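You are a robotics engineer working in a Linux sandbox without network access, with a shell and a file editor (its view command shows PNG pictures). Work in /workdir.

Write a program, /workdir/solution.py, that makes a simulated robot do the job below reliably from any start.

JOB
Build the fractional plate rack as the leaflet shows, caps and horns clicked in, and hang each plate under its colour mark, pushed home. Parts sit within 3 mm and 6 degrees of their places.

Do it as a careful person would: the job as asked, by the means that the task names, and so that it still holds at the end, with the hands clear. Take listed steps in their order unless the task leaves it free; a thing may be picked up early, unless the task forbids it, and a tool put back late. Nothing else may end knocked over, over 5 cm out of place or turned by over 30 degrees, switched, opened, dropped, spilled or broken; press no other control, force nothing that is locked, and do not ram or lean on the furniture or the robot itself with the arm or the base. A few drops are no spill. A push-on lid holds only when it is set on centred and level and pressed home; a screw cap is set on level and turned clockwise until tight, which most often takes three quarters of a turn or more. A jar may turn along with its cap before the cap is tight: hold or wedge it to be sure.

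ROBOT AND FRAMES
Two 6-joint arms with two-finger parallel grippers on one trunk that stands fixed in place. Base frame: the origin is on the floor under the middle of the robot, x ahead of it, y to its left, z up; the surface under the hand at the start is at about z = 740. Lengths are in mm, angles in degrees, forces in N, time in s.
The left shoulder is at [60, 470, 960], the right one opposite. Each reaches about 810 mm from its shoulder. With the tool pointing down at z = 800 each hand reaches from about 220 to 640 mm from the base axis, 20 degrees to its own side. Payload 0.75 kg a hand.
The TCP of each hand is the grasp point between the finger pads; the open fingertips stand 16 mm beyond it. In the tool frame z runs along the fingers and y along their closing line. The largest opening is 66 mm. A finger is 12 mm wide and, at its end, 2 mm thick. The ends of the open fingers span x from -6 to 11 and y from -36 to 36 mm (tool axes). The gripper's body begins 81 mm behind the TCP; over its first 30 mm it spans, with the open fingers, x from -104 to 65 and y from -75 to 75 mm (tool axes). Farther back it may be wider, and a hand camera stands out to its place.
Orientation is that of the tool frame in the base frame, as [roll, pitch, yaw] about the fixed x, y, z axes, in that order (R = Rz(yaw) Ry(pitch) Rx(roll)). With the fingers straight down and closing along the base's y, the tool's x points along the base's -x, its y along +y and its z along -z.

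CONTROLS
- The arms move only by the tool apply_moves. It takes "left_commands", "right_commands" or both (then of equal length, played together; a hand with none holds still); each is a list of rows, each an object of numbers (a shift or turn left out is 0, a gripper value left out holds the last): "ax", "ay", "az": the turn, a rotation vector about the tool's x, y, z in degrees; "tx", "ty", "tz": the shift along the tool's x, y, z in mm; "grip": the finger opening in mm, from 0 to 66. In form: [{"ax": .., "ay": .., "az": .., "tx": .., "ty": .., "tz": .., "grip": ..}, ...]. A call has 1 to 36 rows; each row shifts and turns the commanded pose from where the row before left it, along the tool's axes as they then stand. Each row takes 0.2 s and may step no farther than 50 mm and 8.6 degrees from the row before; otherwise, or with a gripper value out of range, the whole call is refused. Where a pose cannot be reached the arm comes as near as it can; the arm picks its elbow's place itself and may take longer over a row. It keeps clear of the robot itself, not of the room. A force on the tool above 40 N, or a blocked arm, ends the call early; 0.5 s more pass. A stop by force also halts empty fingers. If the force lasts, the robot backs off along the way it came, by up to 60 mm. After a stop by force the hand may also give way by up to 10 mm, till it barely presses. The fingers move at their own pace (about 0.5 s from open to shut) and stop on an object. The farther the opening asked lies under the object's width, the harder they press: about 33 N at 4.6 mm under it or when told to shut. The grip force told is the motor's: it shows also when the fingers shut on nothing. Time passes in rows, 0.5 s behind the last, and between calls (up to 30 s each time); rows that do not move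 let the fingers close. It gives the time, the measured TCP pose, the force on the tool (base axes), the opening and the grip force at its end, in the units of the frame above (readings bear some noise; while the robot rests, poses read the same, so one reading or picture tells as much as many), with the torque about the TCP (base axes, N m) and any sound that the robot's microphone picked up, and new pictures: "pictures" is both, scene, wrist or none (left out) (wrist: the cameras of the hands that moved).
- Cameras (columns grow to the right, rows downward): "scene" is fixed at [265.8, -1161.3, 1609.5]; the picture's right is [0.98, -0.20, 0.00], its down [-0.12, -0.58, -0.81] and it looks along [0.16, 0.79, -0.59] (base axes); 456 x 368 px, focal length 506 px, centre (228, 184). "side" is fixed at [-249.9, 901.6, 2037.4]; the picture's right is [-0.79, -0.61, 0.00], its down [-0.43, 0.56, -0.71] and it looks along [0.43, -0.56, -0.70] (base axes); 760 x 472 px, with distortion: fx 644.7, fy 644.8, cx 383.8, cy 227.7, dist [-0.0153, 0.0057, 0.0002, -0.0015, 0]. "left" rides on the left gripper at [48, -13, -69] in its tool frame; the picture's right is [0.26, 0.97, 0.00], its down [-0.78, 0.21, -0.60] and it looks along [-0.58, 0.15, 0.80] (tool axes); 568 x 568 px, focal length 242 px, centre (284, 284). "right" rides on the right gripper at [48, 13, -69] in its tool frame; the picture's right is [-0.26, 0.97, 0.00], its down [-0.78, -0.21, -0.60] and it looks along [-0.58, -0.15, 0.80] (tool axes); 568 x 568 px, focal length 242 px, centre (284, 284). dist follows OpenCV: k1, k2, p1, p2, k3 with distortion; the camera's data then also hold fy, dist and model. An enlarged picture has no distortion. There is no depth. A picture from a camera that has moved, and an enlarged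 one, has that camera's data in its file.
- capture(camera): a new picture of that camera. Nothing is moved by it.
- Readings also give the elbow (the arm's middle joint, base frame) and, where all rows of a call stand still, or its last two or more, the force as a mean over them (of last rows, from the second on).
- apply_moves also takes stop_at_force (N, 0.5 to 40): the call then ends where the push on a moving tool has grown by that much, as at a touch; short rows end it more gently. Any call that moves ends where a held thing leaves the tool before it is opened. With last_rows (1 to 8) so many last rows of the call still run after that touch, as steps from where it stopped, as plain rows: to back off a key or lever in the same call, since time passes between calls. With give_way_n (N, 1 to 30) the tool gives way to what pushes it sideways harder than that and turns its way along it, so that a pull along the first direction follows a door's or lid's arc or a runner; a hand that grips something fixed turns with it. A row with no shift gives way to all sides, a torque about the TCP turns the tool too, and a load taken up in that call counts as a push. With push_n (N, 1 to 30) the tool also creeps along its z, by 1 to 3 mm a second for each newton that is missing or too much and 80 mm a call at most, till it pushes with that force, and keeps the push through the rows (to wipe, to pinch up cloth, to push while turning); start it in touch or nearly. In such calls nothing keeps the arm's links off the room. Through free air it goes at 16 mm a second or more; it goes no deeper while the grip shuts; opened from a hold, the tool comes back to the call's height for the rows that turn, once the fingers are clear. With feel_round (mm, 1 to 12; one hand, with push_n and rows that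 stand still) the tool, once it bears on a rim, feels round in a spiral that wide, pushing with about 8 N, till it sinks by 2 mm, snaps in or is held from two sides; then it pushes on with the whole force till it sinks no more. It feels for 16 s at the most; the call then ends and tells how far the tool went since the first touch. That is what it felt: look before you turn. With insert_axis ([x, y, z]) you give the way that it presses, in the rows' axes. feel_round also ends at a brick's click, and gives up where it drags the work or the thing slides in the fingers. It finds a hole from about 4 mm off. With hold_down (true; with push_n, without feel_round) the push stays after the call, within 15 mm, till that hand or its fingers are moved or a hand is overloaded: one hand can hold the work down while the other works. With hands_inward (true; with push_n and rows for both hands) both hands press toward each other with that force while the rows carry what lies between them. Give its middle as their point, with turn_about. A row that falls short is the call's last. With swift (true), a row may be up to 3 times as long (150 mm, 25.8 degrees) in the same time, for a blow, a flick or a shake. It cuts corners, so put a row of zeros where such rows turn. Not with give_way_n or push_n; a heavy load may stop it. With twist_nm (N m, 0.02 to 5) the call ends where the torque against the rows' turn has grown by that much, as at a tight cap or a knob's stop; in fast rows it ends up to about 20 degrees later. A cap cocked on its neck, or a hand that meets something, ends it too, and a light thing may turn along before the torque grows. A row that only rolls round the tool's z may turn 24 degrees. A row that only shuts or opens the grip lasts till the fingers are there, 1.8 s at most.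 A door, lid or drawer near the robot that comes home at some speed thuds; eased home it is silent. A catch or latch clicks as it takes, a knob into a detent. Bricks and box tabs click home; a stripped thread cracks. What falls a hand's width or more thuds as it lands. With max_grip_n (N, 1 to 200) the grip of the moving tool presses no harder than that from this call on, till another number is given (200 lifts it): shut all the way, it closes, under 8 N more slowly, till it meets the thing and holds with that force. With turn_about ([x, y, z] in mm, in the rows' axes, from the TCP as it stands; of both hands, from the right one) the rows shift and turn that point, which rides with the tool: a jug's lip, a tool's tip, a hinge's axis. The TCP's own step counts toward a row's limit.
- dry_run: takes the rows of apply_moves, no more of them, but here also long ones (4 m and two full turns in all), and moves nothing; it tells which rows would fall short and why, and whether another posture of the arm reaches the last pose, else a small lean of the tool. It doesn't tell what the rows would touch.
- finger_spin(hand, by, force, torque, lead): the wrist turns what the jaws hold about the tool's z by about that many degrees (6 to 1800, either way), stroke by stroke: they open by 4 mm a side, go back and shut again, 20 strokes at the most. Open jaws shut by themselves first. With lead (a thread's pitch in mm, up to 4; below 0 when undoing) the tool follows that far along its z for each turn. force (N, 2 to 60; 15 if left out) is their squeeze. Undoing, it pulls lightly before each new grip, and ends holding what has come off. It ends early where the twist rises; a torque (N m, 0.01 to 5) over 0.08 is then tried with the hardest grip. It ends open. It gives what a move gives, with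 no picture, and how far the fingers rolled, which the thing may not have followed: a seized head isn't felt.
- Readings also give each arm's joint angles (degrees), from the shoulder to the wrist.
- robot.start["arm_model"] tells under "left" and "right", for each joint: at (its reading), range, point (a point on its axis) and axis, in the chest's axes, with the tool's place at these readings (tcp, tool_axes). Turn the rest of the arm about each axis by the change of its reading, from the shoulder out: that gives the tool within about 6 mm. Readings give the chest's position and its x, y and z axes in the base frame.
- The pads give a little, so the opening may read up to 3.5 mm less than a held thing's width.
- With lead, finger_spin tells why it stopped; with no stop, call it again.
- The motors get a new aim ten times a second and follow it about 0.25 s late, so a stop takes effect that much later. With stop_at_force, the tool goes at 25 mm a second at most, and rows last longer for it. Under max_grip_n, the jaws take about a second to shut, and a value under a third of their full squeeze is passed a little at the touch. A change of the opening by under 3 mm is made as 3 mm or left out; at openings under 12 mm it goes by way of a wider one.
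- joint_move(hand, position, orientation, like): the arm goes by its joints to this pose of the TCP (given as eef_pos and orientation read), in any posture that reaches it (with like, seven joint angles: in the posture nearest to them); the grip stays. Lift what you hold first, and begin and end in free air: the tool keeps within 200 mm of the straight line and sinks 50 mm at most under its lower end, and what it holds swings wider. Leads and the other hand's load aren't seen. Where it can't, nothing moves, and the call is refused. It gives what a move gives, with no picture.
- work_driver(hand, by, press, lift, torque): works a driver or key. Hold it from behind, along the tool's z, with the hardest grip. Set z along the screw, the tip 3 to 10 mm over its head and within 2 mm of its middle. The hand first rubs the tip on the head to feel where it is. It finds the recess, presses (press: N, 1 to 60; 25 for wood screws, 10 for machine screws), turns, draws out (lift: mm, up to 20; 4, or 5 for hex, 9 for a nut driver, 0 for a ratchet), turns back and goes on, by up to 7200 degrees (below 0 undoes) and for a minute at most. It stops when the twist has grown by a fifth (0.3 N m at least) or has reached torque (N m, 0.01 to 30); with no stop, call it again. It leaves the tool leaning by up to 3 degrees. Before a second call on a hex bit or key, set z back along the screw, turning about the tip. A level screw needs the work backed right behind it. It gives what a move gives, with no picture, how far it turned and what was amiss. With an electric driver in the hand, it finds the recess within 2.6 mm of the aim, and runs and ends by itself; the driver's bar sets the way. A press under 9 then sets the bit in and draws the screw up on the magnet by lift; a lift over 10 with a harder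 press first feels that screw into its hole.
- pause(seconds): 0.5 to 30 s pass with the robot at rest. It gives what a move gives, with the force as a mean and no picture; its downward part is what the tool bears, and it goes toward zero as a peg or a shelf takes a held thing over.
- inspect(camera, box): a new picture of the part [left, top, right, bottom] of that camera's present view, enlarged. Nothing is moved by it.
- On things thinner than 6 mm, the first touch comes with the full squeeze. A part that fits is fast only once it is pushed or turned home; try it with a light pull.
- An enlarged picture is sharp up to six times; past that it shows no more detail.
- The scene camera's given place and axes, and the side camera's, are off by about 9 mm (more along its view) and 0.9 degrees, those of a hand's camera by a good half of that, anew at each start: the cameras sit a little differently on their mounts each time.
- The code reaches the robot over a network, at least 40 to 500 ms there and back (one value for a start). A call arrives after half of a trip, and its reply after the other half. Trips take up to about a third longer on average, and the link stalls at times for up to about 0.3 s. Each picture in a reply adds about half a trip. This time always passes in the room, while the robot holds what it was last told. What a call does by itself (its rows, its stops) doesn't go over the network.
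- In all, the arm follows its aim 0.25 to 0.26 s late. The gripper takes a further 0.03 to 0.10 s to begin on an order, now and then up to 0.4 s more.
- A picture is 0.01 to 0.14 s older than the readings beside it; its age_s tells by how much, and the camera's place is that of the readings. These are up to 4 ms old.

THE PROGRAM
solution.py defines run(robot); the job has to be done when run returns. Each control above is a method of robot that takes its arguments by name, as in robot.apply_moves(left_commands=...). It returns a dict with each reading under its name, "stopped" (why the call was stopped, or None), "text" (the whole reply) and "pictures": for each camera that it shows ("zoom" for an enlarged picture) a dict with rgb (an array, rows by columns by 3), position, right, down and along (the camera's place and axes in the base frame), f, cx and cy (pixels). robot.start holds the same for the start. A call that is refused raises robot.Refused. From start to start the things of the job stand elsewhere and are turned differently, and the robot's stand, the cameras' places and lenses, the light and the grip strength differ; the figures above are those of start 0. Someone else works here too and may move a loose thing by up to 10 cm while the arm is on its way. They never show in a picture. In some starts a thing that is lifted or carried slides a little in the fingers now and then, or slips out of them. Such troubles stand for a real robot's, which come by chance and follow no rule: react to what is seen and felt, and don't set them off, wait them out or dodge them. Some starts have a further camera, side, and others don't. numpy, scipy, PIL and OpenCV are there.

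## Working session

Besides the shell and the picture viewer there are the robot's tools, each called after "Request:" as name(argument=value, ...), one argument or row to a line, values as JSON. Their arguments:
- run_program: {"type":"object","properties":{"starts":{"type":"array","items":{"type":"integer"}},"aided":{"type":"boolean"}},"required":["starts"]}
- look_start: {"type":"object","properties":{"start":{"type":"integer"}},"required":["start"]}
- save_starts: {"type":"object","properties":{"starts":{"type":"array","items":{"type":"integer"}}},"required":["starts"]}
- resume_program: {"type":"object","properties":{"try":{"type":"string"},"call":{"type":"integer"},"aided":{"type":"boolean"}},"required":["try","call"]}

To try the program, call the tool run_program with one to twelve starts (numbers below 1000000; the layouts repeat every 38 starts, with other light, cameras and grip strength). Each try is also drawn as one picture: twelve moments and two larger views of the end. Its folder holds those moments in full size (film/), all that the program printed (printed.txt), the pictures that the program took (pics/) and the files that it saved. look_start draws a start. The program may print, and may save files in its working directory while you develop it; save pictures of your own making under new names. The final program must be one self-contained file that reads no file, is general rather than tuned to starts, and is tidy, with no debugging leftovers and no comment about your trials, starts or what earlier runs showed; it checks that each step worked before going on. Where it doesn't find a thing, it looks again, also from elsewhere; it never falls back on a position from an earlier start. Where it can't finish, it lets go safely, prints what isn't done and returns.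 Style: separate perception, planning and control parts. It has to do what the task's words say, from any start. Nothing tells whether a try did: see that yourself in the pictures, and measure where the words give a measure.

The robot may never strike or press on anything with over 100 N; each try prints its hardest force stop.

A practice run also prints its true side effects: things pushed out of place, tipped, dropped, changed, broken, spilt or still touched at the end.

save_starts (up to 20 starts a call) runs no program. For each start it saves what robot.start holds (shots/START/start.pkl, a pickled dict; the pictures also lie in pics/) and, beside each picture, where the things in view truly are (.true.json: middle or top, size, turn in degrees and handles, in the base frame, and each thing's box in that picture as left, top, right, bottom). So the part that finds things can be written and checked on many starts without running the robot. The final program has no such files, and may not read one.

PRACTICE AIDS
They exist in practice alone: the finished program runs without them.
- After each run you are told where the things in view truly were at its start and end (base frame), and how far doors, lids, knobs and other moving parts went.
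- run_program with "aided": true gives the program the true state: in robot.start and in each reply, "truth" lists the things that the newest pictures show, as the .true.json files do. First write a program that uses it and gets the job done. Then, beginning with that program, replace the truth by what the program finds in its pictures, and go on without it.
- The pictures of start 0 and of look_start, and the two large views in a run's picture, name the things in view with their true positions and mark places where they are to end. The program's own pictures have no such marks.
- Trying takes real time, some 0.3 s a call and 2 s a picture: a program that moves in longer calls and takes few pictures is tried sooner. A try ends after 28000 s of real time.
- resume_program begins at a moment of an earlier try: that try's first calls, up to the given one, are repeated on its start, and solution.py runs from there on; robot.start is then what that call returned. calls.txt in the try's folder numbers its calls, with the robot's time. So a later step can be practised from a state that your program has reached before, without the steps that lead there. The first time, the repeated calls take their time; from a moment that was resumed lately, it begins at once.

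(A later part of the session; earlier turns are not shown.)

```bash
cd /workdir && cat parts/35_sight.py && cat dev/plan.py && cat dev/debug.py
```

```text
# ======================================================================================
# Perception: taking pictures, and keeping the scene and the cameras' poses up to date
# ======================================================================================

def resting_poses(kind):
    """The ways in which a part can lie on the table, at the table's origin."""
    def lying(height, turn, sweep):
        return [pose(height * EZ, rot(yaw * DEG * EZ) @ rot(turn * DEG)) for yaw in range(0, sweep, 30)]

    if kind == 'cap':
        return (lying(CAP_HEIGHT - CAP_TOP, 0 * EX, 180) + lying(10.5, 90 * EX, 360)
                + lying(CAP_TOP, 180 * EX, 180) + lying(15.1, 90 * EY, 360))
    if kind == 'horn':
        return lying(HORN_RADIUS, 0 * EX, 360) + lying(HORN_LENGTH / 2, -90 * EY, 30)
    if kind in RINGS:
        return lying(RINGS[kind].thickness / 2, 90 * EY, 30)
    return []


def tumbled_poses(kind):
    """Poses of a round part about its middle, so many that any other is near one of them."""
    return [pose(rotation=rot(yaw * EZ) @ rot(tilt * DEG * EY)) for tilt in range(-90 if kind == 'horn' else 0, 91, 30)
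            for yaw in np.linspace(0, 2 * np.pi, int(11 * np.cos(tilt * DEG)) + 1, endpoint=False)]


def patches(kind):
    """The (height, bore, radius) of the patches of colour that a part makes when it lies, stands or leans."""
    if kind in RINGS:
        radius, bore, thickness = RINGS[kind][:3]
        return [(thickness / 2, bore, radius), (32, 0, radius), (55, 0, radius)]
    return [(24, 0, 22), (50, 0, 22)] if kind == 'horn' else [(9, 0, 12)]


def lookalikes(scene, part):
    """The known bodies that might be taken for a part by their colour."""
    vivid = part.kind in ('orange', 'teal')
    return [body for body in scene.bodies(part) if body in scene.bystanders or (body in scene.parts and not vivid)
            or any(looks_like(solid.colour, part.solids[0].colour) for solid in body.solids)]


def panel_poses(frame):
    """The ways in which the panel can stand or lean in and about its holder, for a kit whose frame is given."""
    def standing(x, y, tilt):
        return frame @ pose([x, y, -PANEL_FACE * abs(np.sin(tilt * DEG))], rot(tilt * DEG * EY))

    return ([frame @ pose(PANEL_PACKED)] + [standing(x, y, 0) for x in range(45, 200, 22) for y in (-60, 0, 60)]
            + [standing(x, 0, tilt) for x in range(50, 170, 30) for tilt in (-55, -40, -20, 20, 40, 55, 70, 90)])


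class Sight:
    """The cameras.  Every picture from a hand also improves the calibration of its arm."""

    def __init__(self, link, arms):
        self.link, self.arms, self.scene = link, arms, None
        self.lenses = {name: Lens(data) for name, data in link.start['pictures'].items()}
        self.fixed = {name: given_camera(data) for name, data in link.start['pictures'].items() if name not in arms}

    def camera(self, name):
        return self.fixed[name] if name in self.fixed else self.arms[name].tool @ self.arms[name].eye

    def _picture(self, name, around):
        """A new picture; enlarged around some points if these are given."""
        if around is None:
            data = self.link.call('capture', camera=name)['pictures'][name]
        else:
            lens = self.lenses[name]
            pixels = np.clip(lens.project(self.camera(name), around), 0, lens.size)
            half = np.clip(np.ptp(pixels, axis=0).max() / 2, lens.size.min() / 12, lens.size.min() / 2)
            middle = np.clip((pixels.min(0) + pixels.max(0)) / 2, half, lens.size - half)
            box = [int(v) for v in (*(middle - half), *(middle + half))]
            data = self.link.call('inspect', camera=name, box=box)['pictures']['zoom']
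        if name in self.arms:
            self.arms[name].q = backward(name, given_camera(data) @ inverse(self.arms[name].mount), reached=True)
        return Picture(data)

    def _view(self, name, pictures):
        camera, arm = self.camera(name), self.arms.get(name)
        doubt = arm.calibration.doubt(arm.q, arm.eye) if arm else spread([6, 6, 10], 0.7, camera[:3, :3])
        return View(camera, pictures, [arm.hand for arm in self.arms.values()], doubt)

    def _take_bearings(self, name, view, unsure=()):
        """Corrects a camera's pose by the landmarks that it sees; false if they do not fit."""
        landmarks = [body for body in self.scene.landmarks() if body not in unsure]
        fit = Fit([view], landmarks, view.camera[:3, 3], view.doubt, self.scene.bodies(*landmarks))
        if fit.good and name in self.arms:
            self.arms[name].recalibrate(inverse(fit.motion) @ view.camera, fit.covariance)
        elif fit.good:
            self.fixed[name] = inverse(fit.motion) @ view.camera
        return fit.good or fit.support < 40

    def look(self, name, around=None, unsure=()):
        """A new view; no bearings are taken from the bodies whose places are unsure."""
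        pictures = [self._picture(name, around)]
        if name in self.arms and not self._take_bearings(name, self._view(name, pictures), unsure):
            self.arms[name].calibration.distrust()
            self._take_bearings(name, self._view(name, pictures), unsure)
        return self._view(name, pictures)

    def close_up(self, name, part):
        return self.look(name, cube(apply(part.pose, part.solids[0].centre), 2 * part.solids[0].radius + 90))

    def follow_rack(self):
        """Finds out whether the rack has slid on the table, and where to; false if it is not made out."""
        rack, frame = self.scene.rack(), self.scene.base.pose
        views = [self.look(name, unsure=rack) for name in self.arms]
        for shift, turn in ((5, 1.5), (25, 6)):
            twist, sureness, quality = slide_of(views, rack, frame, spread([shift, shift, 0], [0, 0, turn]),
                                                self.scene.bodies(*rack))
            if quality > 0.55:
                for body in rack * int(sureness > 3):
                    body.pose = motion(twist, frame[:3, 3]) @ body.pose
                return True
        return False

    def find_eye(self, arm):
        """Finds where a hand's camera truly sits, from its own fingers."""
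        pictures = [self._picture(arm.side, None), self._picture(arm.side, apply(arm.tool, cube(TIP - 10 * EZ, 40)))]
        fingers = Body('hand', hand_solids(arm.opening), np.eye(4))
        prior = spread([4, 4, 5], 0.25, arm.mount[:3, :3])
        guesses = [arm.mount @ pose(shift) for shift in (*np.outer((0, -14, 14), EZ), *cube(np.zeros(3), 12))]
        fit = best_of(Fit([View(guess, pictures)], [fingers], guess[:3, 3], prior) for guess in guesses)
        if fit.good:
            arm.eye = inverse(fit.motion) @ fit.views[0].camera

    def find_kit(self):
        """Finds the kit anywhere on the table; false if it is not in view."""
        views = {name: self._view(name, [self._picture(name, None)]) for name in self.lenses}
        for guess in kit_guesses(list(views.values())):
            frame, quality = match_kit(list(views.values()), guess)
            if quality > 0.55:
                self.scene = Scene(frame)
                for name, view in views.items():
                    self._take_bearings(name, view)
                return True
        return False

    def find_leaflet(self):
        """Finds the leaflet behind the kit, so that the hands can keep clear of it."""
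        leaflet = Body('leaflet', leaflet_solids(), self.scene.frame)
        guesses = [self.scene.frame @ pose([x, y, 0], rot(yaw * DEG * EZ))
                   for x, y, yaw in product((165, 215), range(-150, 151, 60), (-5, 7))]
        if self.locate(leaflet, guesses, list(self.overview().values()), spread([20, 25, 0.5], [0.1, 0.1, 4])):
            self.scene.bystanders.append(leaflet)

    def _match(self, part, guesses, views, prior, pivot=None):
        """The best fit of a part from some guesses; one that has slid onto another such part is no good."""
        others = self.scene.bodies(part)
        fits = [Fit(views, [part.at(guess)], guess[:3, 3] if pivot is None else pivot, prior, others)
                for guess in guesses]
        for fit, other in product(fits, others):
            fit.good &= other.kind != part.kind or np.linalg.norm(other.position - fit.pose[:3, 3]) > 2.4
        return best_of(fits)

    def locate(self, part, guesses, views, prior, pivot=None):
        """Updates a part's pose from the best of some guesses; false if none fits."""
        fit = self._match(part, guesses, views, prior, pivot)
        if fit.good:
            part.pose = fit.pose
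        return fit.good

    def overview(self):
        return {name: self.look(name) for name in self.lenses}

    def _sightings(self, part, guesses):
        """Fits of a part at some guesses and then where its colour shows most, at rest there or any way round."""
        solid, shapes = part.solids[0], patches(part.kind)
        if guesses:
            around = cube(apply(guesses[0], solid.centre), 2 * solid.radius + 100)
            yield self._match(part, guesses, [self.look(name, around) for name in self.arms], spread(4, 5))
        views = self.overview()
        if part.kind == 'panel':
            prior = spread([8, 20, 1], [0.5, 5, 4])
            yield self._match(part, panel_poses(self.scene.frame), list(views.values()), prior)
            return
        places = np.vstack([(SEARCH_GRID + height * EZ).reshape(-1, 3) for height, _, _ in shapes])
        evidence = np.array([blots(view, solid.colour, shapes, lookalikes(self.scene, part)).ravel()
                             for view in views.values()])
        evidence *= apply(inverse(self.scene.frame), places)[:, 1] < Scene.LEFT_END
        for k in peaks(places, evidence.sum(0), 1.5 * solid.radius, 5):
            if evidence[:, k].sum() < 0.02:
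                return
            names = [list(views)[index] for index in np.argsort(-evidence[:, k])[:2]]
            close = [self.look(name, cube(places[k], 2 * solid.radius + 75)) for name in names]
            guesses = [on_table(*places[k, :2], 0) @ rest for rest in resting_poses(part.kind)]
            yield self._match(part, guesses, close, spread([8, 8, 1], [1, 1, 15]))
            if part.kind in ROUND:
                guesses = [shifted(turned, places[k]) for turned in tumbled_poses(part.kind)]
                yield self._match(part, guesses, close, spread(12, 15))

    def search(self, part, guesses=()):
        """Looks for a part till it is plainly seen; gives that fit, or else all that may be true."""
        fits = []
        for fit in self._sightings(part, guesses):
            if fit.good and (part.kind == 'panel' or self.scene.has_room(part.at(fit.pose))):
                if fit.plain:
                    return [fit]
                fits.append(fit)
        return fits
from g import *
from y0 import Y0
import time,json,glob,os
class R: pass
def setup(s):
    r=R();r.start=pickle.load(open(f'/workdir/shots/{s}/start.pkl','rb'));w=Worker(r)
    sc=Scene(pose([490,Y0[s],740]));T={}
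    for f in glob.glob(f'/workdir/shots/{s}/**/*.true.json',recursive=True):
        j=json.load(open(f))
        for t in (j if isinstance(j,list) else j.get('things',j)): T[(t['name'],tuple(round(x) for x in t['centre']))]=t
    for t in T.values():
        if 'cap' in t['name']: sc.parts.append(Part('cap',on_table(*t['centre'][:2],t['yaw']*DEG,11)))
        if 'panel' in t['name'] and t['tilt']==90: sc.parts[0].pose=on_table(*t['centre'][:2],(t['yaw']+90)*DEG,t['centre'][2]-790)
    LF=pickle.load(open('/workdir/dev/leaflets.pkl','rb'))[s];sc.bystanders.append(Body('leaflet',leaflet_solids(),LF[0]));sc.panel.pose=LF[1]
    w.scene=w.sight.scene=sc;w.planner=Planner(sc,w.arms)
    for a in w.arms.values(): a.q=w.rest_posture(a)
    return w
def qs(arm,T): return ','.join(str(int(round(v))) for v in arm.calibration.joints(T)[2:]/DEG)+'z'+','.join(f'{v:.1f}' for v in T[:3,2])
def show(t):
    if t.arm is None: return 'NONE'
    return f'{t.cost:.1f} {t.arm.side[0]} w{t.grasp.width:.0f} '+' '.join(qs(t.arm,T) for T in t.tools)
def hold(part,t):
    a=t.arm;a.q=a.calibration.joints(t.tools[0]);a.opening=t.grasp.width;part.pose=t.tools[0]@inverse((t.grasp.shut or t.grasp).tool)@t.grasp.tool@inverse(t.tools[0])@part.pose;a.take(part,t.grasp.shut or t.grasp);return a
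def dry(s,upto=19,verbose=True):
    w=setup(s);pl=w.planner;job=Job(w);out=[]
    for k,st in enumerate(job.steps[:upto]):
        t0=time.time();free=[p for p in w.scene.parts if p.kind==st.kind and not p.built]
        try: part,t=pl.picking(free,st.place)
        except Trouble as e: print(' ',s,k,'NONE',e,[(p.position.round(),(rotvec(p.pose)/DEG).round()) for p in free],flush=True);st.part=free[0];free[0].pose=st.seat;free[0].built=True;continue
        txt=show(t);a=hold(part,t);t=pl.placing(a,st.place)
        if not t.arm:
            try:
                if st.kind!='cap':
                  for _ in range(2):
                    T,t=pl.handover(a,a.twin,st.place);txt+=' HANDOVER '+qs(a,T)+f' {T[:3,3].round()} > '+show(t);a.held=None;part.pose=T@a.hold
                    a=hold(part,t);t=pl.placing(a,st.place)
                    if t.arm: break
                else:
                    p,t=pl.stopover(part,st.place,partial(pl.placing,a));txt+=f' STOPOVER {p.pose[:3,3]} '+show(t);part.pose=p.pose;t=pl.transfer(part,[place_of(part),st.place])
                txt+=' > '+show(t)
            except Trouble as e: txt+=' NONE '+str(e);t=NO_TRANSFER
        a.held=None
        st.part=part
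        if t.arm and st.kind=='horn':
            a=t.arm;a.opening=47;a.q=a.calibration.joints(shifted(t.tools[-1],[-15,0,0]));part.pose=shifted(st.seat,[-15,0,0])
            c,p=min((pl.press(b,b.pose,touches(e,-EZ,70),-15*EZ,a) for b,e in st.spots().items()),key=lambda x:x[0])
            txt+=' BRACE '+(f'{c:.1f} {(apply(p[1],TIP)-w.scene.base.position).round()} {qs(*p)} gap{arms_gap(p[0],[p[0].calibration.joints(p[1])],a,a.q,True):.0f}' if p else 'NONE')
        part.pose=st.seat;part.built=True
        if st.kind in RINGS and True:
            part.pose=st.on_horn(st.hung);got=[];w.clamp=lambda part,seat,ways,width:got.append(pl.straddle(part,ways));st.press();part.pose=st.seat;txt+=f' CLAMP {got[0][0].side[0]} '+' '.join(qs(got[0][0],T) for T in got[0][1])
        if verbose or 'NONE' in txt or 'OVER' in txt: print(' ',s,k,st.kind,txt,f'{time.time()-t0:.0f}s',flush=True)
if __name__=='__main__':
    for s in sys.argv[1:]: print('start',s,Y0[int(s)]);dry(int(s),int(os.environ.get('UPTO',19)))

# ---------------- development only ----------------
import pickle, base64, sys, io, time, traceback, types
np.set_printoptions(precision=1, suppress=True, linewidth=250)
class D: sabotage={}; dump=True; fits=[]; calls=0; n=0; t=0; worker=None; truth=[]; robot=None; stop=None; state=None; save=True
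_out=open('log.txt','a');_print=print
def print(*a): _print(*a,file=_out,flush=True)
def log(*a): print(f'[{D.calls} {D.t:.0f}s]',*a)
def dd(x): return np.asarray(x)*[1,1,1,57.3,57.3,57.3]
class Spy:
    class Refused(Exception): pass
    def __init__(s,r): s.r=r;s.start=r.start
    def __getattr__(s,n):
        if n.startswith('__') or n=='r': raise AttributeError(n)
        f=getattr(s.r,n)
        def g(**k):
            rep=f(**k);D.calls+=1;D.t=rep.get('time_s',D.t)
            if rep.get('truth'): D.truth=rep['truth']
            if n=='apply_moves':
                extra=[l for l in rep['text'].split('\n') if not l.startswith(('left_','right_','chest','time_s','right joints','left joints','truth','stops so far'))]
                if extra: log('   TEXT',' | '.join(extra)[:400])
            return rep
        return g
    def __getstate__(s): return {}
def kit(p):
    return inverse(D.worker.scene.fixtures[1].pose)@p
def truth_of(part):
    if not D.truth or D.worker.scene is None: return ''
    y0=min((-120,-70,-20,30),key=lambda y:abs(y-D.worker.scene.fixtures[1].pose[1,3]));c=apply(kit(part.pose),[0,0,50] if part.kind=='panel' else [0,0,-3.5] if part.kind=='cap' else [0,0,0])
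    L=[t for t in D.truth if part.kind in t['name'] and part.kind!='leaflet']
    if not L: return ''
    t=min(L,key=lambda t:np.linalg.norm(np.array(t['centre'])-[490,y0,740]-c));return f"err {c-(np.array(t['centre'])-[490,y0,740])} yaw {t.get('yaw')} tilt {t.get('tilt')}"
def shot(fit,name):
    if not D.save: return
    ims=[]
    for e in fit.edges:
        im=np.ascontiguousarray((255*(e.picture.rgb[:,:,::-1]/255.)**.75).astype(np.uint8))
        for p,k in zip(e.pixels,e.agreement()): cv2.circle(im,(int((p[0]-.5)*16),int((p[1]-.5)*16)),14,(0,255,0) if k>.4 else (0,0,255),-1,cv2.LINE_AA,4)
        if im.shape[0]==im.shape[1]: im=im[::-1,::-1]
        ims.append(cv2.resize(im,(im.shape[1]*568//im.shape[0],568)))
    cv2.imwrite(f'd{D.calls:03d}_{name}.jpg',np.hstack(ims))
def wrap(cls,name,after=None,before=None):
    f=getattr(cls,name)
    def g(s,*a,**k):
        b=before(s,*a,**k) if before else None
        r=f(s,*a,**k)
        if after: after(s,r,b,*a,**k)
        return r
    setattr(cls,name,g)
_fi=Fit.__init__
def _init(s,*a,**k): _fi(s,*a,**k);s.bodies=[b.at(b.pose) for b in s.bodies];D.fit=s;D.fits=D.fits[-40:]+[s]
Fit.__init__=_init
def a_bear(s,r,b,name,view,*a):
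    f=D.fit;log(f'   bear {name} q{f.quality:.2f}/{f.support:.0f} {dd(f.twist)}'+('' if r else ' BAD'))
    if not r: shot(f,'bear')
wrap(Sight,'_take_bearings',a_bear)
def a_meas(s,r,b,part,views,*a,**k):
    f=D.fit;P=kit(f.pose);log(f'   meas {part.kind} q{f.quality:.2f}/{f.support:.0f} d{dd(f.twist)} sd{np.sqrt(np.diag(f.covariance))[:3]} at {P[:3,3]} {"ax" if part.kind in ROUND else "r"}{P[:3,0].round(2).tolist() if part.kind in ROUND else rotvec(P)/DEG}',truth_of(part.at(f.pose)),'' if r else 'BAD');shot(f,part.kind)
    arm=D.worker.holder(part)
    if arm and part.kind in RINGS: log('   tip radii',np.linalg.norm(apply(inverse(part.pose)@arm.tool,np.array(FINGER[:2]))[:,1:],axis=1))
    if D.dump: pickle.dump((part,views,a,k,s.scene,D.truth),open(f'view{D.calls:03d}.pkl','wb'))
    if D.save and not r: pickle.dump((part,views,a,k,s.scene),open(f'bad{D.calls:03d}.pkl','wb'))
def a_loc(s,r,b,part,guesses,views,*a,**k):
    fits=D.fits[-len(guesses):];D.fit=r
    if 1<len(guesses)<10: log('   guesses',*[f'{f.score-.5*f.support:.0f}@{kit(f.pose)[0,3]:.1f},{kit(f.pose)[2,3]:.0f}' for f in fits[:9]])
    a_meas(s,r.good,b,part,views,*a,**k)
wrap(Sight,'_match',a_loc)
wrap(Sight,'find_eye',lambda s,r,b,arm:log('eye',arm.side,round(float(max(f.quality for f in D.fits[-9:])),2),dd(difference(arm.eye,arm.mount))))
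wrap(Sight,'find_kit',lambda s,r,b:log('kit',r and (s.scene.base.pose[:3,3],rotvec(s.scene.base.pose)/DEG)))
def all_truth(kind):
    y0=min((-120,-70,-20,30),key=lambda y:abs(y-D.worker.scene.frame[1,3]))
    return [((np.array(t['centre'])-[490,y0,740]).astype(int).tolist(),t.get('yaw'),t.get('tilt')) for t in D.truth if kind in t['name']]
def b_search(s,part,*a):
    log('search for',part.kind,all_truth(part.kind))
_ov=Sight.overview
def overview(s):
    views=_ov(s)
    if D.calls>30: pickle.dump((D.searched,views,s.scene,D.truth),open(f'search{D.calls:03d}.pkl','wb'))
    return views
Sight.overview=overview
wrap(Sight,'search',None,lambda s,part,*a:setattr(D,'searched',part));D.searched=None
wrap(Sight,'search',lambda s,r,b,part,*a,**k:log('search',part.kind,[(round(float(f.quality),2),round(f.support),kit(f.pose)[:3,3].round().astype(int).tolist()) for f in r]),b_search)
def a_follow(s,r,b,*legs,touching=False,**k):
    path=legs[-1]
    e=difference(s.tool,s.calibration.tool(path[-1]));log(f'  {s.side[0]} {"touch" if touching else "move"} {np.linalg.norm(s.tool[:3,3]-b):.0f} err {dd(e)} dq{((s.q-path[-1])/DEG*100).round().astype(int)} F{s.force} g{s.opening}')
wrap(Arm,'follow',a_follow,lambda s,*a,**k:s.tool[:3,3])
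wrap(Arm,'grip',lambda s,r,b,*o:log(f'  {s.side[0]} grip {o} -> {s.opening} {s.reply[s.side+"_grasp_force"]}N'))
_call=Arm._call
def call(s,rows,**k):
    T=s.tool;r=_call(s,rows,**k)
    if D.push is not None: log(f'  {s.side[0]} push {D.push:.0f} moved {dd(difference(s.tool,T))} F{s.force} g{s.opening}');D.push=None
    return r
Arm._call=call;D.push=None
wrap(Arm,'exert',None,lambda s,p,*f:setattr(D,'push',np.linalg.norm(f,axis=1).max()))
def show_plan(what,t):
    if t.arm: log(f' {what} {t.cost:.1f} {t.arm.side} w{t.grasp.width}',*[f'q{(t.arm.calibration.joints(T)/DEG).round().astype(int)} z{T[:3,2]}' for T in t.tools])
    else: log(what,'none')
wrap(Worker,'grasp',None,lambda s,part,plan:show_plan('grasp '+part.kind,plan))
wrap(Worker,'carry',None,lambda s,plan,place:show_plan('carry',plan))
wrap(Worker,'_touch',None,lambda s,r,w:log(' touch plan',r[0].side,apply(kit(r[1]),TIP),r[1][:3,2],r[1][:3,0],'q',(r[0].calibration.joints(r[1])/DEG).round().astype(int)))
_so=slide_of
def slide_of(*a,**k): D.slide=r=_so(*a,**k);return r
def a_rack(s,r,b):
    P=kit(s.scene.base.pose);log(f' rack q{D.slide[2]:.2f} sure {D.slide[1]:.1f} d{dd(D.slide[0])} at',P[:3,3],rotvec(P)/DEG,'' if r else 'BAD')
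wrap(Sight,'follow_rack',a_rack)
wrap(ClickStep,'push_again',None,lambda s:log('=== PUSH AGAIN',s.name))
wrap(Job,'review',None,lambda s,st:log('=== REVIEW',len(st)))
_play=Arm._play
def play(s,path,grip=None,**k):
    if s.held and D.drop is not None and not s.twin.held and grip is None:
        if s.held is not D.dropping[0] or s is not D.dropping[1]: D.dropping=(s.held,s,forward(s.side,s.q)[:3,3])
        far=np.array([np.linalg.norm(forward(s.side,q)[:3,3]-D.dropping[2]) for q in path])
        if (far>D.drop).any() and not (D.late and D.first in (None,s)):
            at=int((far>D.drop).argmax());log('### DROP',s.held.kind,'after',round(far[at]),'row',at,'of',len(path));D.drop=None
            rows=s.drive.moving(np.vstack([s.q,path[:at+1]]))+[{'grip':min(s.opening+5,66)},{},{},{},{},{'grip':0},{},{},{},{}]
            s._call(rows);raise Trouble('not dropped')
        D.first=D.first or s
    return _play(s,path,grip,**k)
Arm._play=play;D.drop=None;D.rng=None
_do=Job.do
def do(s,step,*a,**k):
    if D.rng is None: D.rng=np.random.default_rng(int(abs(s.worker.arms['left'].q.sum())*1e6))
    D.drop=D.rng.uniform(25,85) if D.rng.random()<D.sabotage.get(step.kind,0) and not step.part else None
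    D.dropping=(None,None,None);D.first=None;D.late=step.kind=='horn' and len(step.place.sides)==1 and step.place.sides[0]=='left'
    _do(s,step,*a,**k)
Job.do=do
class Stop(BaseException): pass
def b_do(s,step,**k):
    k=s.steps.index(step);log('=== STEP',k,step.name)
    s.worker.link.start=None
    for a in s.worker.arms.values(): a.reply=None
    pickle.dump((D.calls,k,s),open(f'state{k:02d}.pkl','wb'))
    if D.stop is not None and k>=D.stop: raise Stop
wrap(Job,'do',None,b_do)
def _gs(s): return {k:v for k,v in s.__dict__.items() if k!='shades'}
Picture.__getstate__=_gs
_wi=Worker.__init__
def wi(s,r): D.worker=s;_wi(s,r)
Worker.__init__=wi
_mod=types.ModuleType('core');_mod.__dict__.update({k:v for k,v in globals().items() if not k.startswith('__')});sys.modules['core']=_mod
for _k,_v in list(globals().items()):
    if isinstance(_v,type) and _v.__module__==globals().get('__name__'): _v.__module__='core'
_run=run
def run(robot):
    spy=Spy(robot);Spy.Refused=robot.Refused
    try:
        if robot.start['time_s']==0: return _run(spy)
        import zlib
        state=min(D.states,key=lambda e:abs(e[0]-robot.start['time_s']));D.stop=state[2]
        D.calls,k,rack=pickle.loads(zlib.decompress(base64.b64decode(state[1])));D.worker=w=rack.worker;w.link.robot=spy
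        resume(rack,k)
    except Stop: log('stopped for practice')
    except Exception as e: traceback.print_exc(file=_out);_print('CRASH',repr(e)[:150],D.calls)
    finally: log('cpu',round(time.process_time()))
def resume(rack,k):
    for p in rack.worker.scene.parts: p.__dict__.setdefault('missed',[]);p.solids=SOLIDS[p.kind]
    for p in rack.steps: p.__dict__.setdefault('presses',0)
    try: rack.build()
    except Trouble as e: print('Stopped',e)
    rack.leave()
```

```bash
cd /workdir && cat parts/20_models.py; cat tmp/t1.py tmp/t3.py; cat dev/build.py
```

```text
# ======================================================================================
# Models of the kit and of the gripper
#
# The kit's frame lies on the table under the middle of the panel's seat: x points away from
# the robot, y along the panel, z up.  Every part has its own x along that x when it is built in.
# ======================================================================================

TABLE_Z = 740.0
TABLE_COLOUR = (165, 140, 100)
GREY, BLACK, STEEL = (72, 72, 72), (28, 28, 30), (125, 125, 125)
PLYWOOD, RED, PAPER, GRIPPER_GREY = (185, 165, 110), (170, 45, 45), (205, 205, 200), (50, 52, 56)

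BASE_TOP, POST_TOP, POST_Y, POST_HALF = 12.0, 112.5, 167.0, 11.5
PANEL_HALF, PANEL_HEIGHT, PANEL_FACE = 170.0, 100.0, -6.0
PANEL_PACKED = (105.0, 0.0, 6.0)
HOLE_HEIGHT, HOLE_PITCH, HOLE_RADIUS = 56.3, 112.0, 9.5
HORN_RADIUS, HORN_LENGTH, PEG_LENGTH = 23.7, 52.5, 11.6
CAP_HEIGHT, CAP_TOP = 15.0, 4.0
Ring = namedtuple('Ring', 'radius bore thickness chamfer colour')
RINGS = {'bumper': Ring(35.0, 24.6, 8.0, 1.2, (45, 45, 50)), 'orange': Ring(44.0, 25.2, 4.0, 0.6, (190, 90, 35)),
         'teal': Ring(48.0, 25.2, 6.0, 0.6, (52, 108, 104)), 'white': Ring(52.0, 25.2, 10.0, 0.6, (195, 195, 195))}
ROUND = ('horn', *RINGS)
MARKS = {'orange': HOLE_PITCH, 'teal': 0.0, 'white': -HOLE_PITCH}
SIDES = (-1, 1)


class Board(Hull):
    """The panel's board, with its holes."""

    def depth(self, points):
        holes = [np.hypot(points[..., 1] - y, points[..., 2] - HOLE_HEIGHT) - HOLE_RADIUS for y in MARKS.values()]
        return np.min([super().depth(points), *holes], axis=0)


def panel_solids():
    solids = [Board([*product((PANEL_FACE, -PANEL_FACE), (-PANEL_HALF, PANEL_HALF), (0, PANEL_HEIGHT))], PLYWOOD)]
    for colour, y in MARKS.items():
        solids.append(block([PANEL_FACE - 0.1, y - 30, PANEL_HEIGHT - 7.2], [PANEL_FACE, y + 30, PANEL_HEIGHT],
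                            RINGS[colour].colour))
        solids.append(Turned([(PANEL_FACE - 0.01, 0), (PANEL_FACE - 0.01, HOLE_RADIUS), (PANEL_FACE, 0)], [],
                             PLYWOOD, (y, HOLE_HEIGHT)))
    return solids


def cap_solids():
    """The origin is at the middle of the cap's underside, which comes to lie on the post."""
    return [block([-15.1, -10.5, 0], [15.1, 10.5, CAP_TOP], RED, 1.0)] + [
        block([s * 12.5, -10.5, CAP_TOP - CAP_HEIGHT], [s * 15.1, 10.5, 0], RED, 0.6) for s in SIDES]


def horn_solids():
    """The origin is at the middle of the horn's body; the peg points along x."""
    nose, back, tip = -HORN_LENGTH / 2, HORN_LENGTH / 2, HORN_LENGTH / 2 + PEG_LENGTH
    profile = [(nose, 0), (nose, 21.0), (nose + 4.9, HORN_RADIUS), (back, HORN_RADIUS), (back, 8.9),
               (tip - 2.1, 8.9), (tip, 6.8), (tip, 0)]
    cores = [(nose, nose + 4.9, 0, 21.0), (nose + 4.9, back, 0, HORN_RADIUS), (back, tip - 2.1, 0, 8.9)]
    return [Turned(profile, cores, BLACK)]


def ring_solids(radius, bore, thickness, chamfer, colour):
    face, rim = thickness / 2, thickness / 2 - chamfer
    front = [(-rim, bore), (-face, bore + chamfer), (-face, radius - chamfer), (-rim, radius)]
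    return [Turned(front + [(-x, r) for x, r in front[::-1]],
                   [(-face, face, bore + chamfer, radius - chamfer), (-rim, rim, bore, radius)], colour)]


SOLIDS = {'panel': panel_solids(), 'cap': cap_solids(), 'horn': horn_solids(),
          **{kind: ring_solids(*size) for kind, size in RINGS.items()}}
SKINS = {kind: np.vstack([solid.skin(10) for solid in solids]) for kind, solids in SOLIDS.items()}
LIFTS = {'panel': 45.0, 'cap': 45.0, 'horn': 60.0, 'bumper': 80.0, 'orange': 112.0, 'teal': 112.0, 'white': 112.0}
WEIGHTS = {'panel': 2.5, 'cap': 0.1, 'horn': 1.0, 'bumper': 0.2, 'orange': 1.2, 'teal': 2.4, 'white': 4.9}


class Part(Body):
    """A loose part.

    `firm`: it is held in its place, so cameras can take their bearings from it.
    `built`: it is in its seat on the rack.
    `missed`: the places at which a hand has reached for it in vain.
    """

    def __init__(self, kind, where, firm=False):
        super().__init__(kind, SOLIDS[kind], where)
        self.firm, self.built, self.missed = firm, False, []


def base_solids():
    solids = [block([-85, -190, 0], [35, 190, BASE_TOP], GREY, 1.5)]
    flange = ((11.5, BASE_TOP), (11.5, POST_TOP), (8.3, POST_TOP), (6.5, POST_TOP - 8), (6.5, BASE_TOP))
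    for end in SIDES:
        solids.append(block([-11.5, end * 171, BASE_TOP], [11.5, end * 176, POST_TOP], GREY, 0.7))
        solids += [Hull([(s * x, end * y, z) for y in (158, 171) for x, z in flange], GREY, 0.5) for s in SIDES]
    return solids


def packed_kit(frame):
    """The fixtures, and the parts that come packed in them, for a kit whose frame is given."""
    def part(kind, *position):
        return Part(kind, frame @ pose(position), firm=kind != 'panel')

    fixtures = [Body('base', base_solids(), frame)]
    parts = [part('panel', *PANEL_PACKED)] + [part('horn', 85.6, -240.9 - 80 * k, 26.5) for k in range(3)]
    clips = [block([105 + s * 6.7, y - 10, 0], [105 + s * 10, y + 10, 22], GREY, traced=False)
             for s in SIDES for y in (-110, 110)]
    fixtures.append(Body('holder', clips, frame))
    rails = [block([66, -240.9 - 80 * k + s * 16.7, 0], [105, -240.9 - 80 * k + s * 20.7, 7], STEEL, traced=False)
             for s in SIDES for k in range(3)]
    fixtures.append(Body('cradle', [block([60.1, -432.7, 0], [110.5, -208.3, 1.3], STEEL, 0.5), *rails], frame))
    for y, kinds in ((262.9, ('orange', 'teal', 'orange', 'white', 'teal')),
                     (382.9, ('teal', 'orange', 'white', 'orange', 'teal')), (-392.3, ('bumper',) * 3)):
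        solids = [block([-91, y - 36.5, 0], [36 * len(kinds) - 95, y + 36.5, 3.3], STEEL, 0.5)]
        for slot, kind in enumerate(kinds):
            x, radius, thickness = 36 * slot - 75, RINGS[kind].radius, RINGS[kind].thickness
            parts.append(part(kind, x, y, radius + 3.9))
            solids += [block([x + s * (thickness / 2 + 0.7), y - 31.3, 3.3],
                             [x + s * (thickness / 2 + 3.7), y + 31.3, 28.5], STEEL, 0.5) for s in SIDES]
        fixtures.append(Body('stand', solids, frame))
    return fixtures, parts


def leaflet_solids():
    """The board leans back on its easel; the origin is on the table under the middle of its lower edge."""
    board = [(x + depth, y, z) for x, z in ((0, 7), (150, 263.5)) for depth in (0, 2) for y in (-210, 210)]
    easel = [(x, y, z) for x, z in ((4, 0), (170, 0), (120, 200)) for y in (-195, 195)]
    return [Hull(board, PAPER), Hull(easel, PAPER, traced=False)]


class Scene:
    """What is known to stand on the table.  Beyond the plates' stands other people's things may stand."""

    LEFT_END = 460.0

    def __init__(self, frame):
        self.fixtures, self.parts = packed_kit(frame)
        self.base, self.panel, self.frame = self.fixtures[0], self.parts[0], frame
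        self.bystanders = []

    def rack(self):
        return [self.base] + [part for part in self.parts if part.built]

    def bodies(self, *left_out):
        return [body for body in self.fixtures + self.parts + self.bystanders if body not in left_out]

    def obstacles(self, *left_out):
        """The bodies, and the space beyond the stands, but for as much as a part that has rolled there needs."""
        end = max(self.LEFT_END, *(apply(inverse(self.frame), part.position)[1] + 75 for part in self.parts))
        return self.bodies(*left_out) + [Body('keep out', [block([-250, end, 0], [350, 1200, 180], GREY)], self.frame)]

    def landmarks(self):
        return self.fixtures + [part for part in self.parts if part.firm]

    def has_room(self, part):
        """Whether a part can lie where it does without reaching far into the table or into what stands fast."""
        points = apply(part.pose, SKINS[part.kind])
        depths = [solid.depth(apply(inverse(body.pose), points)).max()
                  for body in self.fixtures + self.bystanders for solid in body.solids]
        return max(TABLE_Z - points[:, 2].min(), *depths) < min(part.solids[0].radius / 3.5, 12)


TIP, TIP_HALF = np.array([3.7, 0.0, 16.0]), 4.75
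FINGER = ((-1.07, -0.34, 15.8), (8.43, 0, 16.5), (-1.07, 1.0, 15.8), (8.43, 1.35, 16.5),
          (-21.3, 5.3, -40), (-21.3, 6, -40), (19.0, 6.2, -40), (19.7, 26.5, -40))
CARRIAGE = [(x, y, z) for x, z in ((-23, -55), (-23, -82), (31, -82), (31, -52), (25, -35), (-15, -35))
            for y in (-1, 24)]
HAND_BODY = [Hull([(x, y, z) for x in (-18, 22) for y in (-75, 75) for z in (-81, -104)]
                  + [(x, y, z) for x in (-34, 36) for y in (-22, 22) for z in (-94, -108)], GRIPPER_GREY, traced=False),
             block([-34, -33, -225], [42, 33, -108], GRIPPER_GREY, traced=False),
             Hull([(x, y, z) for x, z in ((-34, -132), (-80, -135), (-119, -116), (-106, -88), (-34, -108))
                   for y in (-24, 24)], GRIPPER_GREY, traced=False)]


def finger_solids(corners, opening, traced):
    return [Hull([(x, s * (y + opening / 2), z) for x, y, z in corners], GRIPPER_GREY, traced=traced)
            for s in SIDES]


def hand_solids(opening):
    """The gripper in the tool's frame; only the fingers have edges that are looked for."""
    return finger_solids(FINGER, opening, True) + finger_solids(CARRIAGE, opening, False) + HAND_BODY
from plan import *
calls,k,job=pickle.load(open('runs/041_start110/state00.pkl','rb'));w=job.worker;sc=w.scene;pl=w.planner
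for a in w.arms.values(): a.q=w.rest_posture(a,300,160)
F=sc.fixtures[1].pose
sc.panel.pose=F@pose([87,-31.4,6.4],rot(np.array([6.8,48,-15.9])*DEG))
st=job.steps[0]
part,t=pl.picking([sc.panel],st.place);print(show(t))
a=hold(part,t);a.q=a.calibration.joints(shifted(a.tool,-place_of(part).way_in));part.pose=a.tool@a.hold
print(a.q/DEG)
offer,t=pl.handover(a,a.twin,st.place);print(show(t))
g=a.calibration.joints(offer);c=pl.route(a,g)
for q in c: print((q/DEG).round(),a.calibration.tool(q)[:3,3].round())
for q in a._timed(c,1)[:7]: print((q/DEG).round(),a.calibration.tool(q)[:3,3].round())
from plan import *
dry(3,7)
"""build.py final | dev [stop_step] [run:start:step:stop ...]"""
import sys,glob,base64,zlib,pickle
src=''.join(open(f).read() for f in sorted(glob.glob('/workdir/parts/[0-9]*.py')))
open('/workdir/core.py','w').write(src)
if sys.argv[1]!='final':
    src+=open('/workdir/dev/debug.py').read()
    if len(sys.argv)>2: src+=f'D.stop={sys.argv[2]}\n'
    import os;src+=f'D.sabotage={os.environ.get("SAB","{}")}\n'
    states=[]
    for spec in sys.argv[3:]:
        run,start,step,stop=map(int,spec.split(':'));d=f'/workdir/runs/{run:03d}_start{start}'
        raw=open(f'{d}/state{step:02d}.pkl','rb').read()
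        sys.path.insert(0,'/workdir');import core;core.Spy=type('Spy',(),{})
        call=pickle.loads(raw)[0];t=[float(l.split()[1]) for l in open(d+'/calls.txt') if l.split()[0]==str(call)][0]
        print(d[9:],'resume at call',call,t);states.append((t,base64.b64encode(zlib.compress(raw)),stop))
    src+=f'D.states={states!r}\n'
open('/workdir/solution.py','w').write(src)
```

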